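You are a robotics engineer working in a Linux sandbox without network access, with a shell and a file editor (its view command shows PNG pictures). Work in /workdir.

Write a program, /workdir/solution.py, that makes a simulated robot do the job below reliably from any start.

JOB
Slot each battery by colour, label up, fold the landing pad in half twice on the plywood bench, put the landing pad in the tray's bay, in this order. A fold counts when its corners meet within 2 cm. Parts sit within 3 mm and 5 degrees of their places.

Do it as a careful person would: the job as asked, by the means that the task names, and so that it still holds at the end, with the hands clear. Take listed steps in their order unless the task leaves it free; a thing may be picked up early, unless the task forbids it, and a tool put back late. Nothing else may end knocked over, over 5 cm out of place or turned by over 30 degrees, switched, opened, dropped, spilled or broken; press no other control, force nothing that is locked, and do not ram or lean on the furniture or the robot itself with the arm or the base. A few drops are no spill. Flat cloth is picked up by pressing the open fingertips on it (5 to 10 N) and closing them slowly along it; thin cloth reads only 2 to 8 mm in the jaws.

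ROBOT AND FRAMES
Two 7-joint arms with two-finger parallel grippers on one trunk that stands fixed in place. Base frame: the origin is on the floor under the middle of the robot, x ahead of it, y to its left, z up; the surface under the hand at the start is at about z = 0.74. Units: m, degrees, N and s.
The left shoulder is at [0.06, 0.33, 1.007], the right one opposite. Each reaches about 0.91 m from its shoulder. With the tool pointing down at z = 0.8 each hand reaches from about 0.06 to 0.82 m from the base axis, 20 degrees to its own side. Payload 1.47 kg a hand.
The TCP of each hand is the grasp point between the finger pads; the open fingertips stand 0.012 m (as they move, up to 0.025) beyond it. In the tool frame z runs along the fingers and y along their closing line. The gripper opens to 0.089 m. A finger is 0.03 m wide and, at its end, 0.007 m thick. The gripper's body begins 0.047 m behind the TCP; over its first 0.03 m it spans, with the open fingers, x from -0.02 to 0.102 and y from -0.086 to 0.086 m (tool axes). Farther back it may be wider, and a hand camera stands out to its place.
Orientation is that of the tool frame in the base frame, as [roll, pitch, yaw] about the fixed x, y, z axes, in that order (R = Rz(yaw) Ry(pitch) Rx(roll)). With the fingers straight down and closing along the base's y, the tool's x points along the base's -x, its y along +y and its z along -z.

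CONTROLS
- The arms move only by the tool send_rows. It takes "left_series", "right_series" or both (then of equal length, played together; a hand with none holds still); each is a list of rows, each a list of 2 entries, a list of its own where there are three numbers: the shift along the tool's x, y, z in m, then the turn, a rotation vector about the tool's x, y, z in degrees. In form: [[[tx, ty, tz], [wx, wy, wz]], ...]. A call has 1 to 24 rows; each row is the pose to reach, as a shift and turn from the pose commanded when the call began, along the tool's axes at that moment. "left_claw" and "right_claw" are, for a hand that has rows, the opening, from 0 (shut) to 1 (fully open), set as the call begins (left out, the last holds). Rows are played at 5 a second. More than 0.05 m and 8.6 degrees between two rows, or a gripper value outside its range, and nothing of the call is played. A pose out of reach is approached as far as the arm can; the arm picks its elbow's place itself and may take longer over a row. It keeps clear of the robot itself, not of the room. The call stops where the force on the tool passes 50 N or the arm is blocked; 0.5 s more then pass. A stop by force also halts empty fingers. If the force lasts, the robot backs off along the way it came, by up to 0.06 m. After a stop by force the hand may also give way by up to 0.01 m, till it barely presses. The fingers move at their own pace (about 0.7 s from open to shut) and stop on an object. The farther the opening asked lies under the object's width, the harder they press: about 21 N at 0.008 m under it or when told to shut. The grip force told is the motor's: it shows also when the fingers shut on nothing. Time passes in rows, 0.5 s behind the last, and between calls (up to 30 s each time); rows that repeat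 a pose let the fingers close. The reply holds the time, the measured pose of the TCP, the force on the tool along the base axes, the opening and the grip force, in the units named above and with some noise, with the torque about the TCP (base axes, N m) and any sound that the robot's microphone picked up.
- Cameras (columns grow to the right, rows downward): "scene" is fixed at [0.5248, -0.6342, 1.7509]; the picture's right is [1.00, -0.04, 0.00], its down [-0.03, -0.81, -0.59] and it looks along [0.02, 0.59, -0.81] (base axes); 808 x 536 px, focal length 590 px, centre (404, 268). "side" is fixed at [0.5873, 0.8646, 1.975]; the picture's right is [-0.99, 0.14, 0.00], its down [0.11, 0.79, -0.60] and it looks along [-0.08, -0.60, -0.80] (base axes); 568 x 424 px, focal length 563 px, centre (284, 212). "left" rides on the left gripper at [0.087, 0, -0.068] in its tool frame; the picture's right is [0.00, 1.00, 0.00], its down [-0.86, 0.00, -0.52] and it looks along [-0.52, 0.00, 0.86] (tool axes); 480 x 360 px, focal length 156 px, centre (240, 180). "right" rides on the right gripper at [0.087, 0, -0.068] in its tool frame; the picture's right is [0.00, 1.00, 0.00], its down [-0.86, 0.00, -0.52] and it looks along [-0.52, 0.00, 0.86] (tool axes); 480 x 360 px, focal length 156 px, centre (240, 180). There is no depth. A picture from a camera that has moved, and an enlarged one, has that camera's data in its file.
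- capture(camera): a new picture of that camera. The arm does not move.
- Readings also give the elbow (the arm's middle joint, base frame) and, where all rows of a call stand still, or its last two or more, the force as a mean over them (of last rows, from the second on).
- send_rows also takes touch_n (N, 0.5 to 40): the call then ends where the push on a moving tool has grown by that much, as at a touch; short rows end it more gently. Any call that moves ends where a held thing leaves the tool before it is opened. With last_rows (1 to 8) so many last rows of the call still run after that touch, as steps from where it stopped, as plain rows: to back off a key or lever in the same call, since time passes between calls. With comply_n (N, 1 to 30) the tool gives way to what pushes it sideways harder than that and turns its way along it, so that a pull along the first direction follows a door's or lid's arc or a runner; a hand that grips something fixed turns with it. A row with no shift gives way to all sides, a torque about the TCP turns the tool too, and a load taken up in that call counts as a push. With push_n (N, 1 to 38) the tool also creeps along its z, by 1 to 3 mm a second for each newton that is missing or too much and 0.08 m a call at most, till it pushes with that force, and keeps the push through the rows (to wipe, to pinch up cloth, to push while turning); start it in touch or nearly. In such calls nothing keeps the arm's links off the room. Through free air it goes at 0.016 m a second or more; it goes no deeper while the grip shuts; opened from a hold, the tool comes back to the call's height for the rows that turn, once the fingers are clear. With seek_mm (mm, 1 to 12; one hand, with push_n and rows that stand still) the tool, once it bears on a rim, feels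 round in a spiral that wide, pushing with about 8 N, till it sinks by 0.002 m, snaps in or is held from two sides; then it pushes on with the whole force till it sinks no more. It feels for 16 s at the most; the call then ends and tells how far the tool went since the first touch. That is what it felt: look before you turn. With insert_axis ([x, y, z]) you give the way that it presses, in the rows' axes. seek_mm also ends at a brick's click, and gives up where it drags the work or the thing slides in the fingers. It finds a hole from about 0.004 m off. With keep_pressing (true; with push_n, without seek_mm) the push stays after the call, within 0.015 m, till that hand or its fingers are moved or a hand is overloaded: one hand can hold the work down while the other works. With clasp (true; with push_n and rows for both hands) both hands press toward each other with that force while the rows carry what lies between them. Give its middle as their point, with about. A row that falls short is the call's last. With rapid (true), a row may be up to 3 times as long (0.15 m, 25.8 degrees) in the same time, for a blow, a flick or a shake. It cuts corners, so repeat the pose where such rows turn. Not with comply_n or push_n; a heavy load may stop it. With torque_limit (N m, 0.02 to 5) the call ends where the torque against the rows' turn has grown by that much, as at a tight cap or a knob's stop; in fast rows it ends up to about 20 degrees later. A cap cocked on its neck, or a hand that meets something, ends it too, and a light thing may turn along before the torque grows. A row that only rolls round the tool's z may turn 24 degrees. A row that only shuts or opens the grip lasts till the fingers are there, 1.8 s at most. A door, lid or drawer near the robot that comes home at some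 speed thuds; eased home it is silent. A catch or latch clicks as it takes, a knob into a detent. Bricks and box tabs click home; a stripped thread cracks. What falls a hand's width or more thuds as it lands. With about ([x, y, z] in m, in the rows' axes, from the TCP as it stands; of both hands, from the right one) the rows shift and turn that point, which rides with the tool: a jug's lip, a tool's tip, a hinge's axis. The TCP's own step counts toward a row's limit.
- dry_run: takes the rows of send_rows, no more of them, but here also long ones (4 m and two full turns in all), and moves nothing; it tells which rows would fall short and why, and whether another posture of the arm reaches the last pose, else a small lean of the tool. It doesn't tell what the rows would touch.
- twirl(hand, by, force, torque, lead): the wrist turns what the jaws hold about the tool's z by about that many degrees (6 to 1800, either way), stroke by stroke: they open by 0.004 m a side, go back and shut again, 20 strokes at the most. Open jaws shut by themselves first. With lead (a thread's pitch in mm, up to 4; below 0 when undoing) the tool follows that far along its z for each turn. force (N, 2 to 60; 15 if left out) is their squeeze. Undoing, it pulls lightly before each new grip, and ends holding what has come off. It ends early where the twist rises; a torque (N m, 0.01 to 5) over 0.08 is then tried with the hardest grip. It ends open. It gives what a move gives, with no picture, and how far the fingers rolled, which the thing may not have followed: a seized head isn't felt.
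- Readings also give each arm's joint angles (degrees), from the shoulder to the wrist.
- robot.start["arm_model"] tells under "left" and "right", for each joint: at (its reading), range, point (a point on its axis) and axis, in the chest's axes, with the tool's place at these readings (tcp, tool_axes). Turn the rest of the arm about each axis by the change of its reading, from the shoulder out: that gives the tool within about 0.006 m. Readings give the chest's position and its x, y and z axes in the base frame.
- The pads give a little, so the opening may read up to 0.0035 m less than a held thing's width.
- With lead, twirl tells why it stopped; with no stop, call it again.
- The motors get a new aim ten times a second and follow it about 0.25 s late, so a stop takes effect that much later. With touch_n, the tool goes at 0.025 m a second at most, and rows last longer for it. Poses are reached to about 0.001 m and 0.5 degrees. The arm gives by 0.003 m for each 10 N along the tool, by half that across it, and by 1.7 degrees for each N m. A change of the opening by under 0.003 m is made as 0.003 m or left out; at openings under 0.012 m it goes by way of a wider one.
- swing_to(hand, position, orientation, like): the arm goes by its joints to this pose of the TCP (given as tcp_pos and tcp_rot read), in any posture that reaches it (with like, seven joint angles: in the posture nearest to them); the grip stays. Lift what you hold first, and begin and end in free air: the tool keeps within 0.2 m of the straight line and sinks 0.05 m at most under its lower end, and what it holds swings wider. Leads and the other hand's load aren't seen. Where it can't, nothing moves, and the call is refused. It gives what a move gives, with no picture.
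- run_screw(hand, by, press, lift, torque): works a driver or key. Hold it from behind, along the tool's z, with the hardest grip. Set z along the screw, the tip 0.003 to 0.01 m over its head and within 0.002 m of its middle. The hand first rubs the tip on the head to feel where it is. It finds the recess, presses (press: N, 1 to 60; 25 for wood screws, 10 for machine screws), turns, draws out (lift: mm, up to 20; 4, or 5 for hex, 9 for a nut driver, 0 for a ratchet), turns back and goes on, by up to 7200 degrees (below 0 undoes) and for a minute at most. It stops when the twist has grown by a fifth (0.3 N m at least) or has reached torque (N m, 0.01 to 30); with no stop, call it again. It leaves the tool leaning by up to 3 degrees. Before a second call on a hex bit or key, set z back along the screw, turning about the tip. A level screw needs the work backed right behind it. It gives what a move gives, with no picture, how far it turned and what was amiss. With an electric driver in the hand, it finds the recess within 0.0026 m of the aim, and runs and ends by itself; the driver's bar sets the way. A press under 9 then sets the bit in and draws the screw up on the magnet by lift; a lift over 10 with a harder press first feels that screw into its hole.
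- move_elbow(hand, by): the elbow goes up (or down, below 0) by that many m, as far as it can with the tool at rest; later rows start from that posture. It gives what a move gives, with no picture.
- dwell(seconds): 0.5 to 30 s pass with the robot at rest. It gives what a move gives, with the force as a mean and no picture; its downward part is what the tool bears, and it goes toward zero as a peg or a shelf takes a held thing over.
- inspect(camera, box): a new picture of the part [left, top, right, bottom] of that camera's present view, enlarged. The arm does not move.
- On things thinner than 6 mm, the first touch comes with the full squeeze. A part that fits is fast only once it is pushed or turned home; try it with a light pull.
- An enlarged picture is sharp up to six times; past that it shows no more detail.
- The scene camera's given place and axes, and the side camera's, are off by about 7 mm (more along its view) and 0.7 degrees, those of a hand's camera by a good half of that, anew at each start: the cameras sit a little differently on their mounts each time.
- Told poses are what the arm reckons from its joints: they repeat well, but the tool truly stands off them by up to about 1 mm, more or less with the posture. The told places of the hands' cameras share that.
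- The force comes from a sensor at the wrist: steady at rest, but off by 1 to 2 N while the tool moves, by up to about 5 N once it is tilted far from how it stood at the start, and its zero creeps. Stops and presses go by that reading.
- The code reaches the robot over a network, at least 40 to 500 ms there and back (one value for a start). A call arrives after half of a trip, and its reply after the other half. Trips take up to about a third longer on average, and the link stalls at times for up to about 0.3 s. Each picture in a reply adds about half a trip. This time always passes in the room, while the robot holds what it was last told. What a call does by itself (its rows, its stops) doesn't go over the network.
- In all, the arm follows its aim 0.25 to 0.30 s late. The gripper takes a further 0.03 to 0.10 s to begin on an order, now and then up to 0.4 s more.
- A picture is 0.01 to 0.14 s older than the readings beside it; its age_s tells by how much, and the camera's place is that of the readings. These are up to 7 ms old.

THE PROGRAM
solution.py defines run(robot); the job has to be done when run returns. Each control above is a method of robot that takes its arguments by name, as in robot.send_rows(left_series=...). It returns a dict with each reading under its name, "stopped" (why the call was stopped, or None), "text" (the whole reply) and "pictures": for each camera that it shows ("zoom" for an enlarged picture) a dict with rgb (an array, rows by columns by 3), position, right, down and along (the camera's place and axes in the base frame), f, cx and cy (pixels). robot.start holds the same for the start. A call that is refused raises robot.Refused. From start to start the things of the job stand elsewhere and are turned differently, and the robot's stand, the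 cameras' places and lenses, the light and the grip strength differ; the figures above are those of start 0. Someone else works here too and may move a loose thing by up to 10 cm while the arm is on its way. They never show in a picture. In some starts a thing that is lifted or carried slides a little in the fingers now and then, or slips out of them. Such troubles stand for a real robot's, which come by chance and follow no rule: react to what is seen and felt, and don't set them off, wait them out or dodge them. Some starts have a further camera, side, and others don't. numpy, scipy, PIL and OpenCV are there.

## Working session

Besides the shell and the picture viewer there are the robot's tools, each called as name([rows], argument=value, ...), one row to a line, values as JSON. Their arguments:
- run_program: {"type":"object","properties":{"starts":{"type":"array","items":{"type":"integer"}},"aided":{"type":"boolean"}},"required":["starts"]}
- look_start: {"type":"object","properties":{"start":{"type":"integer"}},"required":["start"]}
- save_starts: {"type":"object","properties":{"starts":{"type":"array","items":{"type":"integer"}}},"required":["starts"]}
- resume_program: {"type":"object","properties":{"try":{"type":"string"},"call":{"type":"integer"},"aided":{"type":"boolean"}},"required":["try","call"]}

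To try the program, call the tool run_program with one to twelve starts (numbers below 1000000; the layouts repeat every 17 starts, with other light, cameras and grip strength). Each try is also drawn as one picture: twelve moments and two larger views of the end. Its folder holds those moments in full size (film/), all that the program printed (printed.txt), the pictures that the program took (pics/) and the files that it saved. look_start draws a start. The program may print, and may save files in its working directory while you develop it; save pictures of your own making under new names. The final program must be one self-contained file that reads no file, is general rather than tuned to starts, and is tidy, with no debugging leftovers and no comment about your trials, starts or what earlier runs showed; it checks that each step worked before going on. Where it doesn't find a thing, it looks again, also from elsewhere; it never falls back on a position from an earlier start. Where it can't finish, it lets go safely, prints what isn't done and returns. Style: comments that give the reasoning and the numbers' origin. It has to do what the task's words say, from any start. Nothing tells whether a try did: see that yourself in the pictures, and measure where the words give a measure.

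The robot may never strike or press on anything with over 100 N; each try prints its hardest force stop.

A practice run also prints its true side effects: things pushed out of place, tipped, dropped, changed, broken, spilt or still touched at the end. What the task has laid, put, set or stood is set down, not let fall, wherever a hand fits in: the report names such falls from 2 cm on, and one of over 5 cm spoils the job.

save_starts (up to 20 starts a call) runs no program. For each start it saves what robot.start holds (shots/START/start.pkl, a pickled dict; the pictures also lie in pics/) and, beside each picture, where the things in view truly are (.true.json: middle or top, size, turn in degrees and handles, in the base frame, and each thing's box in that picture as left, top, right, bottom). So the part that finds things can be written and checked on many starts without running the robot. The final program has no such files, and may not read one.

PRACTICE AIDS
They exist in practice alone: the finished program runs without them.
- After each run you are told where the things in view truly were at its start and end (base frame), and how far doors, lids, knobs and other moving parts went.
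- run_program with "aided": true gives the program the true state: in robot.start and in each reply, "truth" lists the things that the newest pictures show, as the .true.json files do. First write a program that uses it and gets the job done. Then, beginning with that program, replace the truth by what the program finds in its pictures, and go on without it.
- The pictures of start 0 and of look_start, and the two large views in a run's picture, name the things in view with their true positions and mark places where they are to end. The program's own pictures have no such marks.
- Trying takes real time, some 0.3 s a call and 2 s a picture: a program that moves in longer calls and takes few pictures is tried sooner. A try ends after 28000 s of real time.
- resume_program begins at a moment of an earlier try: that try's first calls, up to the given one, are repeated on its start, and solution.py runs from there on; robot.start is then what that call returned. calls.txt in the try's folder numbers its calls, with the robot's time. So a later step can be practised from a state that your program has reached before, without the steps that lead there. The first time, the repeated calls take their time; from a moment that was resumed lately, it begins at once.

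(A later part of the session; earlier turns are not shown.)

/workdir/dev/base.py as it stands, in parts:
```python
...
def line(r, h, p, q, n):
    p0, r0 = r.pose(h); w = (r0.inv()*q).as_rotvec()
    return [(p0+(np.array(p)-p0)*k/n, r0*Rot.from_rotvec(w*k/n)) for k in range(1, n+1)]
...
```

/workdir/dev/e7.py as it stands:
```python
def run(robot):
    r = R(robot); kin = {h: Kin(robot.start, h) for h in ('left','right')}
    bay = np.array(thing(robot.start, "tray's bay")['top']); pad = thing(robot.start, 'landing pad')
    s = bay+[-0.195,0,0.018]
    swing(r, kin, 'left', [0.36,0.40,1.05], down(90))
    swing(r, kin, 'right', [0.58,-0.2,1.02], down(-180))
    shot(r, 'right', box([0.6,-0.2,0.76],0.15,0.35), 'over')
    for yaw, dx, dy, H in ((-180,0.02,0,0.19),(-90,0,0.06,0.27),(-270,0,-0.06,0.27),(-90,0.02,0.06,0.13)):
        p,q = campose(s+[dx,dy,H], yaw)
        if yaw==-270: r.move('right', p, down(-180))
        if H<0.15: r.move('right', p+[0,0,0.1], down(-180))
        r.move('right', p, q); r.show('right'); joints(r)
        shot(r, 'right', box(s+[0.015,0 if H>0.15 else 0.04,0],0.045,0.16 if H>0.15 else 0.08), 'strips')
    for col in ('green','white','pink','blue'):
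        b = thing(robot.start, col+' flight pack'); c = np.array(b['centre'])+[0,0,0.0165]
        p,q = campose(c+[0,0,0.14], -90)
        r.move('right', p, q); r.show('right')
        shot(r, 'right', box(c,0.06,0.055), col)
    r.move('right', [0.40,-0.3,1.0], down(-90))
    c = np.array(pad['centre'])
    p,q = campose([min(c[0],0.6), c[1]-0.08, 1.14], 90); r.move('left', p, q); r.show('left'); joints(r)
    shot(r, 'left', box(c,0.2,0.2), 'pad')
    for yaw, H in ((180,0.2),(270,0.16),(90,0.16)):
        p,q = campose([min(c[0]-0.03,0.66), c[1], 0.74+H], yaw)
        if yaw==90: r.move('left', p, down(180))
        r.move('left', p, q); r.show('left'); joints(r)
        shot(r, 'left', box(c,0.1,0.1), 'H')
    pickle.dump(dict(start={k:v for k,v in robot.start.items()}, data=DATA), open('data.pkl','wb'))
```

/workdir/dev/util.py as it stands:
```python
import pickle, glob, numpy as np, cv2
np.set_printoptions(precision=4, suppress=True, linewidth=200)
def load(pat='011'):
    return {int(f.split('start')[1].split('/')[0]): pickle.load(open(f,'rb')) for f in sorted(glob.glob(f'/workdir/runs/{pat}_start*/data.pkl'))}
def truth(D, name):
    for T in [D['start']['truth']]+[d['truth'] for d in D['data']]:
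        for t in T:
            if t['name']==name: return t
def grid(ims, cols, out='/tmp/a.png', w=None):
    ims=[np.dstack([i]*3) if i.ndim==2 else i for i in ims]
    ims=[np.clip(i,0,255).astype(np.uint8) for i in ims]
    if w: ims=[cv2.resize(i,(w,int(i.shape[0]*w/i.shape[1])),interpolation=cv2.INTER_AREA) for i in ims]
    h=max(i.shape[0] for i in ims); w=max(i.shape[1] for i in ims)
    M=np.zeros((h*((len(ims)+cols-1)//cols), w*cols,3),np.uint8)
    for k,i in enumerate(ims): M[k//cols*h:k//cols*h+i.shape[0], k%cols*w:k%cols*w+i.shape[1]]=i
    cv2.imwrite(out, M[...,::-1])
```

View /tmp/a.png

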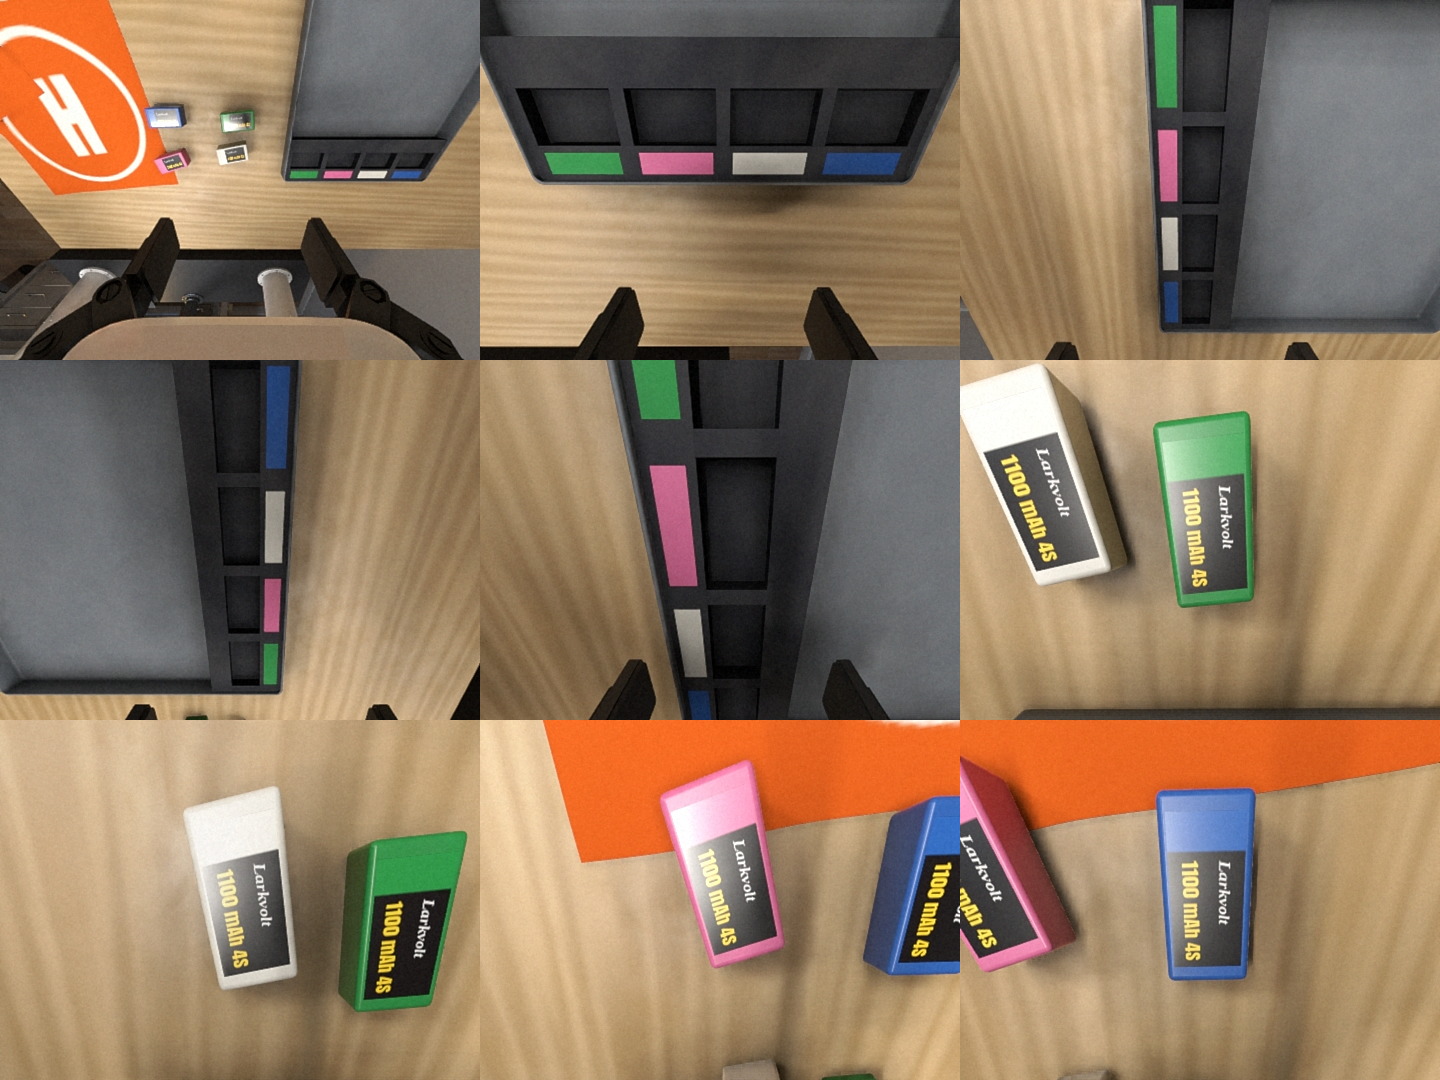

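```bash
mkdir -p /workdir/src; cd /workdir; cat > dev/v0.py <<'E'
import numpy as np, cv2
from scipy.optimize import least_squares
from scipy.spatial.transform import Rotation as Rot
from scipy.ndimage import gaussian_filter1d
def plane_axes(yaw):
    c, s = np.cos(np.radians(yaw)), np.sin(np.radians(yaw))
    return np.array([[c, s, 0], [-s, c, 0], [0, 0, 1.0]])
class View:
    def __init__(self, pic, mount=np.zeros(6)):
        self.rgb = pic['rgb'].astype(np.float32)
        self.f, self.centre = pic['f'], np.array([pic['cx'], pic['cy']], float) - 0.5
        self.told = np.array(pic['position']), np.array([pic['right'], pic['down'], pic['along']])
        self.remount(mount)
    def remount(self, mount):
        place, axes = self.told
        self.place = place + mount[:3] @ axes
        self.axes = Rot.from_rotvec(mount[3:]).as_matrix().T @ axes
        return self
    def project(self, P):
        d = (np.asarray(P) - self.place) @ self.axes.T
        return self.centre + self.f * d[..., :2] / np.maximum(d[..., 2:], 1e-3)
    def on_plane(self, uv, z):
        uv = (np.asarray(uv) - self.centre) / self.f
        ray = uv @ self.axes[:2] + self.axes[2]
        return self.place + ray * ((z - self.place[2]) / ray[..., 2:])
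    def sample(self, P):
        uv = self.project(P).astype(np.float32)
        return cv2.remap(self.rgb, uv[..., 0], uv[..., 1], cv2.INTER_LINEAR, borderValue=(np.nan,) * 3)
    def plan(self, c, half, res, yaw=0):
        a = np.arange(-half[0], half[0]+res/2, res); b = np.arange(-half[1], half[1]+res/2, res)
        E = plane_axes(yaw)
        P = np.asarray(c) + a[:, None, None] * E[0] + b[None, :, None] * E[1]
        return self.sample(P), P
def rect_marks(c, half, n=(2,5)):
    """points, outward normals on a rectangle in own frame"""
    out=[]
    for k in (0,1):
        for s in (-1,1):
            for t in (np.arange(n[1-k])+0.5)/n[1-k]*1.6-0.8:
                p=np.array([c[0],c[1],0.]); p[k]+=s*half[k]; p[1-k]+=t*half[1-k]
                nn=np.zeros(3); nn[k]=s
                out.append((p,nn))
    return np.array([o[0] for o in out]), np.array([o[1] for o in out])
def edges(view, P, N, reach, sign, run=0.002):
    s=np.linspace(-reach*1.3,reach*1.3,53); T=np.cross(N,[0,0,1.])
    prof=np.mean([view.sample(P[:,None]+s[None,:,None]*N[:,None]+t*T[:,None]) for t in np.linspace(-run,run,7)],0)
    g=gaussian_filter1d(prof.max(2),1.5,axis=1,order=1)*sign
    ok=np.isfinite(g).all(1); g=np.nan_to_num(g)
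    k=g[:,6:-6].argmax(1)+6; i=np.arange(len(P))
    a,b,c=g[i,k-1],g[i,k],g[i,k+1]
    d=s[k]+np.clip(0.5*(a-c)/np.minimum(a-2*b+c,-1e-6),-1,1)*(s[1]-s[0])
    return view.project(P+d[:,None]*N), ok&(b>0)
E
cat > /tmp/t.py <<'E'
import sys; sys.path.insert(0,'dev')
from util import *; from v0 import *
A=load()
for st,D in A.items():
    bay=np.array(truth(D,"tray's bay")['top'])
    V=[View(d['zoom']) for d in D['data'][1:5]]
    # params: x,y,yaw,z,pitch,hx,hy,mount
    p=np.r_[bay[0]-0.208,bay[1],0,0.767,0.075,0.00875,0.03,np.zeros(6)]
    def model(p):
        M=[rect_marks((0,(1.5-k)*p[4]),p[5:7]) for k in range(4)]
        E=plane_axes(p[2]); return np.vstack([m[0] for m in M])@E+[p[0],p[1],p[3]], np.vstack([m[1] for m in M])@E
    for reach in (0.007,0.006,0.003,0.002):
        P,N=model(p); obs=[edges(v.remount(p[7:]),P,N,reach,-1) for v in V]
        def res(p):
            P,N=model(p)
            return np.concatenate([((v.remount(p[7:]).on_plane(uv,p[3])-P)*N).sum(1)[ok] for v,(uv,ok) in zip(V,obs)]+[p[7:10]/0.004*2e-4,p[10:]/0.007*2e-4])/2e-4
        r=least_squares(res,p,loss='cauchy',x_scale=np.r_[.001,.001,.1,.001,.001,.001,.001,[.001]*3,[.003]*3]); p=r.x
    dz=-(p[7:10]@V[0].told[1])[2]
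    print(st, 'xy',(p[:2]-bay[:2])*1000,'yaw %.2f z %.4f pitch %.2f half %.2f %.2f'%(p[2],p[3],p[4]*1e3,p[5]*1e3,p[6]*1e3),'mount',(p[7:10]*1e3).round(1),np.degrees(p[10:]).round(2),'med',np.median(np.abs(r.fun))*.2)
E
python /tmp/t.py
```

```text
1 xy [-208.2788    0.6016] yaw -0.13 z 0.7731 pitch 74.16 half 8.12 29.18 mount [3.3 0.7 0.9] [-0.31  0.26 -0.07] med 0.12088967524419272
12 xy [-208.8553   -0.4524] yaw -0.29 z 0.7672 pitch 74.14 half 8.12 29.10 mount [-0.  -0.6 -0.4] [ 0.07 -0.    0.57] med 0.1365544951603147
16 xy [-207.2887   -0.0367] yaw -0.24 z 0.7781 pitch 73.90 half 8.10 29.07 mount [ 3.2 -0.4 -1.7] [-0.67 -0.15  0.22] med 0.09306923537475263
3 xy [-206.0359   -0.7075] yaw -0.03 z 0.7703 pitch 73.90 half 8.07 29.11 mount [-0.3 -0.2  0.1] [-0.33 -0.09 -0.04] med 0.1160231546360697
5 xy [-207.9237   -0.5643] yaw -0.50 z 0.7660 pitch 73.93 half 8.21 29.16 mount [ 2.3 -2.7 -1. ] [ 0.08 -0.3   0.09] med 0.15158434528504058
7 xy [-207.118    -0.3481] yaw 0.20 z 0.7650 pitch 73.92 half 8.11 29.12 mount [-3.4 -3.5 -1.4] [-0.12  0.02 -0.1 ] med 0.13398205664418414
```

```bash
cd /workdir; cat > /tmp/t.py <<'E'
import sys; sys.path.insert(0,'dev')
from util import *; from v0 import *
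A=load()
ims=[]
for st,D in A.items():
    bay=np.array(truth(D,"tray's bay")['top'])
    V=[View(d['zoom']) for d in D['data'][1:5]]
    Z=0.770
    p=np.r_[bay[0]-0.208,bay[1],0,np.zeros(6)]
    def model(p):
        M=[rect_marks((0,(1.5-k)*0.074),(0.0081,0.0291)) for k in range(4)]
        E=plane_axes(p[2]); return np.vstack([m[0] for m in M])@E+[p[0],p[1],Z], np.vstack([m[1] for m in M])@E
    for reach in (0.007,0.006,0.003,0.002):
        P,N=model(p); obs=[edges(v.remount(p[3:]),P,N,reach,-1) for v in V]
        def res(p):
            P,N=model(p)
            return np.concatenate([((v.remount(p[3:]).on_plane(uv,Z)-P)*N).sum(1)[ok] for v,(uv,ok) in zip(V,obs)]+[p[3:6]/0.004*2e-4,p[6:]/0.007*2e-4])/2e-4
        r=least_squares(res,p,loss='cauchy',x_scale=np.r_[.001,.001,.1,[.001]*3,[.003]*3]); p=r.x
    m=p[3:]; D['m']=m; D['tray']=p[:3]
    print(st,(p[:2]-bay[:2])*1e3,p[2].round(2),(m[:3]*1e3).round(1),np.degrees(m[3:]).round(2))
    acc=[]
    for v in V:
        v.remount(m)
        for k in range(4):
            c=np.array([0.02,(1.5-k)*0.074,0])@plane_axes(p[2])+[p[0],p[1],Z]
            acc.append(v.plan(c,(0.04,0.04),0.0002,p[2])[0])
    ims.append(np.nanmean(acc,0)*2)
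    D['pock']=np.nanmean(acc,0)
    for d in D['data'][5:9]:
        t=[t for t in d['truth'] if t['name'].startswith(d['tag'])][0]
        v=View(d['zoom'],m)
        q=np.r_[np.array(t['centre'][:2])+0.0065*plane_axes(t['yaw'])[0,:2],t['yaw'],0.0195,0.013]
        def model(q):
            P,N=rect_marks((0,0),q[3:5],(4,6)); E=plane_axes(q[2]); return P@E+[q[0],q[1],0.773],N@E
        for reach in (0.002,0.002,0.001):
            P,N=model(q); uv,ok=edges(v,P,N,reach,1)
            def res(q):
                P,N=model(q); return ((v.on_plane(uv,0.773)-P)*N).sum(1)[ok]/2e-4
            r=least_squares(res,q,loss='cauchy',x_scale=[.001,.001,.1,.001,.001]); q=r.x
        print('   ',d['tag'],(plane_axes(t['yaw'])[:2,:2]@(q[:2]-t['centre'][:2])*1e3).round(1),(q[2]-t['yaw']).round(1),(q[3:]*1e3).round(2),np.median(np.abs(r.fun)).round(2)*.2)
        D.setdefault('top',[]).append(v.plan(np.r_[q[:2],0.773],(0.045,0.025),0.0002,q[2])[0])
pk=np.mean([D['pock'] for D in A.values()],0).mean(2)
top=np.nanmean([t for D in A.values() for t in D['top']],0)
grid(ims+[top],4)
import matplotlib; matplotlib.use('Agg'); import matplotlib.pyplot as plt
f,a=plt.subplots(4,1,figsize=(12,12))
a[0].plot(np.linspace(-20,60,pk.shape[0]),pk[:,120:280].mean(1)); a[1].plot(np.linspace(-40,40,pk.shape[1]),pk[220:300].mean(0))
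a[2].plot(np.linspace(-45,45,top.shape[0]),top[:,115:135].mean(1)); a[3].plot(np.linspace(-25,25,top.shape[1]),top[80:120].mean(0))
for x in a: x.grid(True); x.minorticks_on()
plt.savefig('/tmp/b.png')
E
python /tmp/t.py 2>&1 | grep -v Warn
```

```text
1 [-208.2772    0.637 ] -0.11 [ 3.1 -1.   3.9] [-0.3   0.31 -0.07]
    green [5.2 0.5] -0.5 [19.23 13.12] 0.016
    white [5.1 0.9] 0.1 [19.18 12.96] 0.074
    pink [5.7 0.3] -0.3 [19.22 13.78] 0.042
    blue [4.8 0.7] -0.8 [19.25 14.02] 0.03
12 [-208.8678   -0.4355] -0.31 [-0.2  0.9 -2.4] [0.09 0.04 0.6 ]
    green [ 6.4 -1.1] -0.5 [19.29 14.04] 0.054000000000000006
    white [ 6.1 -0.9] 0.2 [19.2  13.85] 0.014000000000000002
    pink [ 5.8 -0.6] -0.7 [19.26 13.86] 0.014000000000000002
    blue [5.9 0.9] -1.0 [19.37 12.4 ] 0.046000000000000006
16 [-207.3025   -0.06  ] -0.31 [ 3.3 -4.5  5. ] [-0.67 -0.2   0.28]
    green [6.6 1.4] -0.6 [19.27 13.82] 0.028000000000000004
    white [5.6 1.2] -0.8 [19.21 13.81] 0.016
    pink [5.3 1.5] -0.9 [19.21 14.35] 0.016
    blue [ 6.1 -2.5] -0.4 [19.24 12.21] 0.018
3 [-206.0269   -0.7266] -0.04 [-0.2 -0.3  0.1] [-0.33 -0.12 -0.05]
    green [6.8 1.6] -0.1 [19.26 13.8 ] 0.036
    white [6.4 1.6] -0.1 [19.19 13.83] 0.012
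    pink [6.1 1.5] 0.1 [19.21 13.82] 0.026000000000000002
    blue [5.8 0.2] 0.0 [19.23 15.31] 0.028000000000000004
5 [-207.9127   -0.5455] -0.62 [ 2.5 -0.6 -4.4] [ 0.11 -0.39  0.2 ]
    green [7.  0.4] -0.7 [19.27 13.86] 0.020000000000000004
    white [ 6.3 -0. ] -0.3 [19.18 13.78] 0.024
    pink [6.6 1.8] -0.7 [19.25 13.2 ] 0.020000000000000004
    blue [ 7.1 -0.3] -1.1 [19.3  13.92] 0.04000000000000001
7 [-207.16     -0.3455] 0.16 [-3.3 -0.8 -5.9] [-0.12 -0.02 -0.07]
    green [ 5.7 -0. ] -0.1 [19.26 13.85] 0.008
    white [6.  0.3] 0.1 [19.19 13.82] 0.008
    pink [6.2 0.8] 0.7 [19.26 13.77] 0.010000000000000002
    blue [6.3 0.1] 0.4 [19.24 13.86] 0.014000000000000002
Traceback (most recent call last):
  File "/tmp/t.py", line 45, in <module>
    import matplotlib; matplotlib.use('Agg'); import matplotlib.pyplot as plt
    ^^^^^^^^^^^^^^^^^
ModuleNotFoundError: No module named 'matplotlib'
```

```bash
cd /workdir; python - <<'E'
s=open('/tmp/t.py').read()
s=s[:s.index('import matplotlib')].replace('0.0195,0.013]','0.0192,0.0138]').replace("print('   '","0 and print('   '")
s+='''
def plot(y,x0,x1):
    im=np.full((250,1400,3),255,np.uint8); y=np.asarray(y); y=y[:,None] if y.ndim==1 else y
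    lo,hi=np.nanmin(y),np.nanmax(y)
    for t in range(x0,x1+1):
        u=int((t-x0)/(x1-x0)*1399); cv2.line(im,(u,0),(u,250),(150,150,150) if t%5==0 else (230,230,230))
        if t%5==0: cv2.putText(im,str(t),(u,245),0,0.4,(0,0,0))
    for k in range(y.shape[1]):
        cv2.polylines(im,[np.c_[np.linspace(0,1399,len(y)),230-(y[:,k]-lo)/(hi-lo)*220].astype(np.int32)],False,[(255,0,0),(0,160,0),(0,0,255)][k])
    return im
grid([plot(np.log(pk[:,120:280].mean(1)),-20,60),plot(pk[220:300].mean(0),-40,40),plot(top[:,115:135].mean(1),-45,45),plot(top[80:120].mean(0),-25,25)],1,'/tmp/b.png')
'''
open('/tmp/t.py','w').write(s)
E
python /tmp/t.py 2>&1 | grep -v Warn
```

```text
1 [-208.2772    0.637 ] -0.11 [ 3.1 -1.   3.9] [-0.3   0.31 -0.07]
12 [-208.8678   -0.4355] -0.31 [-0.2  0.9 -2.4] [0.09 0.04 0.6 ]
16 [-207.3025   -0.06  ] -0.31 [ 3.3 -4.5  5. ] [-0.67 -0.2   0.28]
3 [-206.0269   -0.7266] -0.04 [-0.2 -0.3  0.1] [-0.33 -0.12 -0.05]
5 [-207.9127   -0.5455] -0.62 [ 2.5 -0.6 -4.4] [ 0.11 -0.39  0.2 ]
7 [-207.16     -0.3455] 0.16 [-3.3 -0.8 -5.9] [-0.12 -0.02 -0.07]
```

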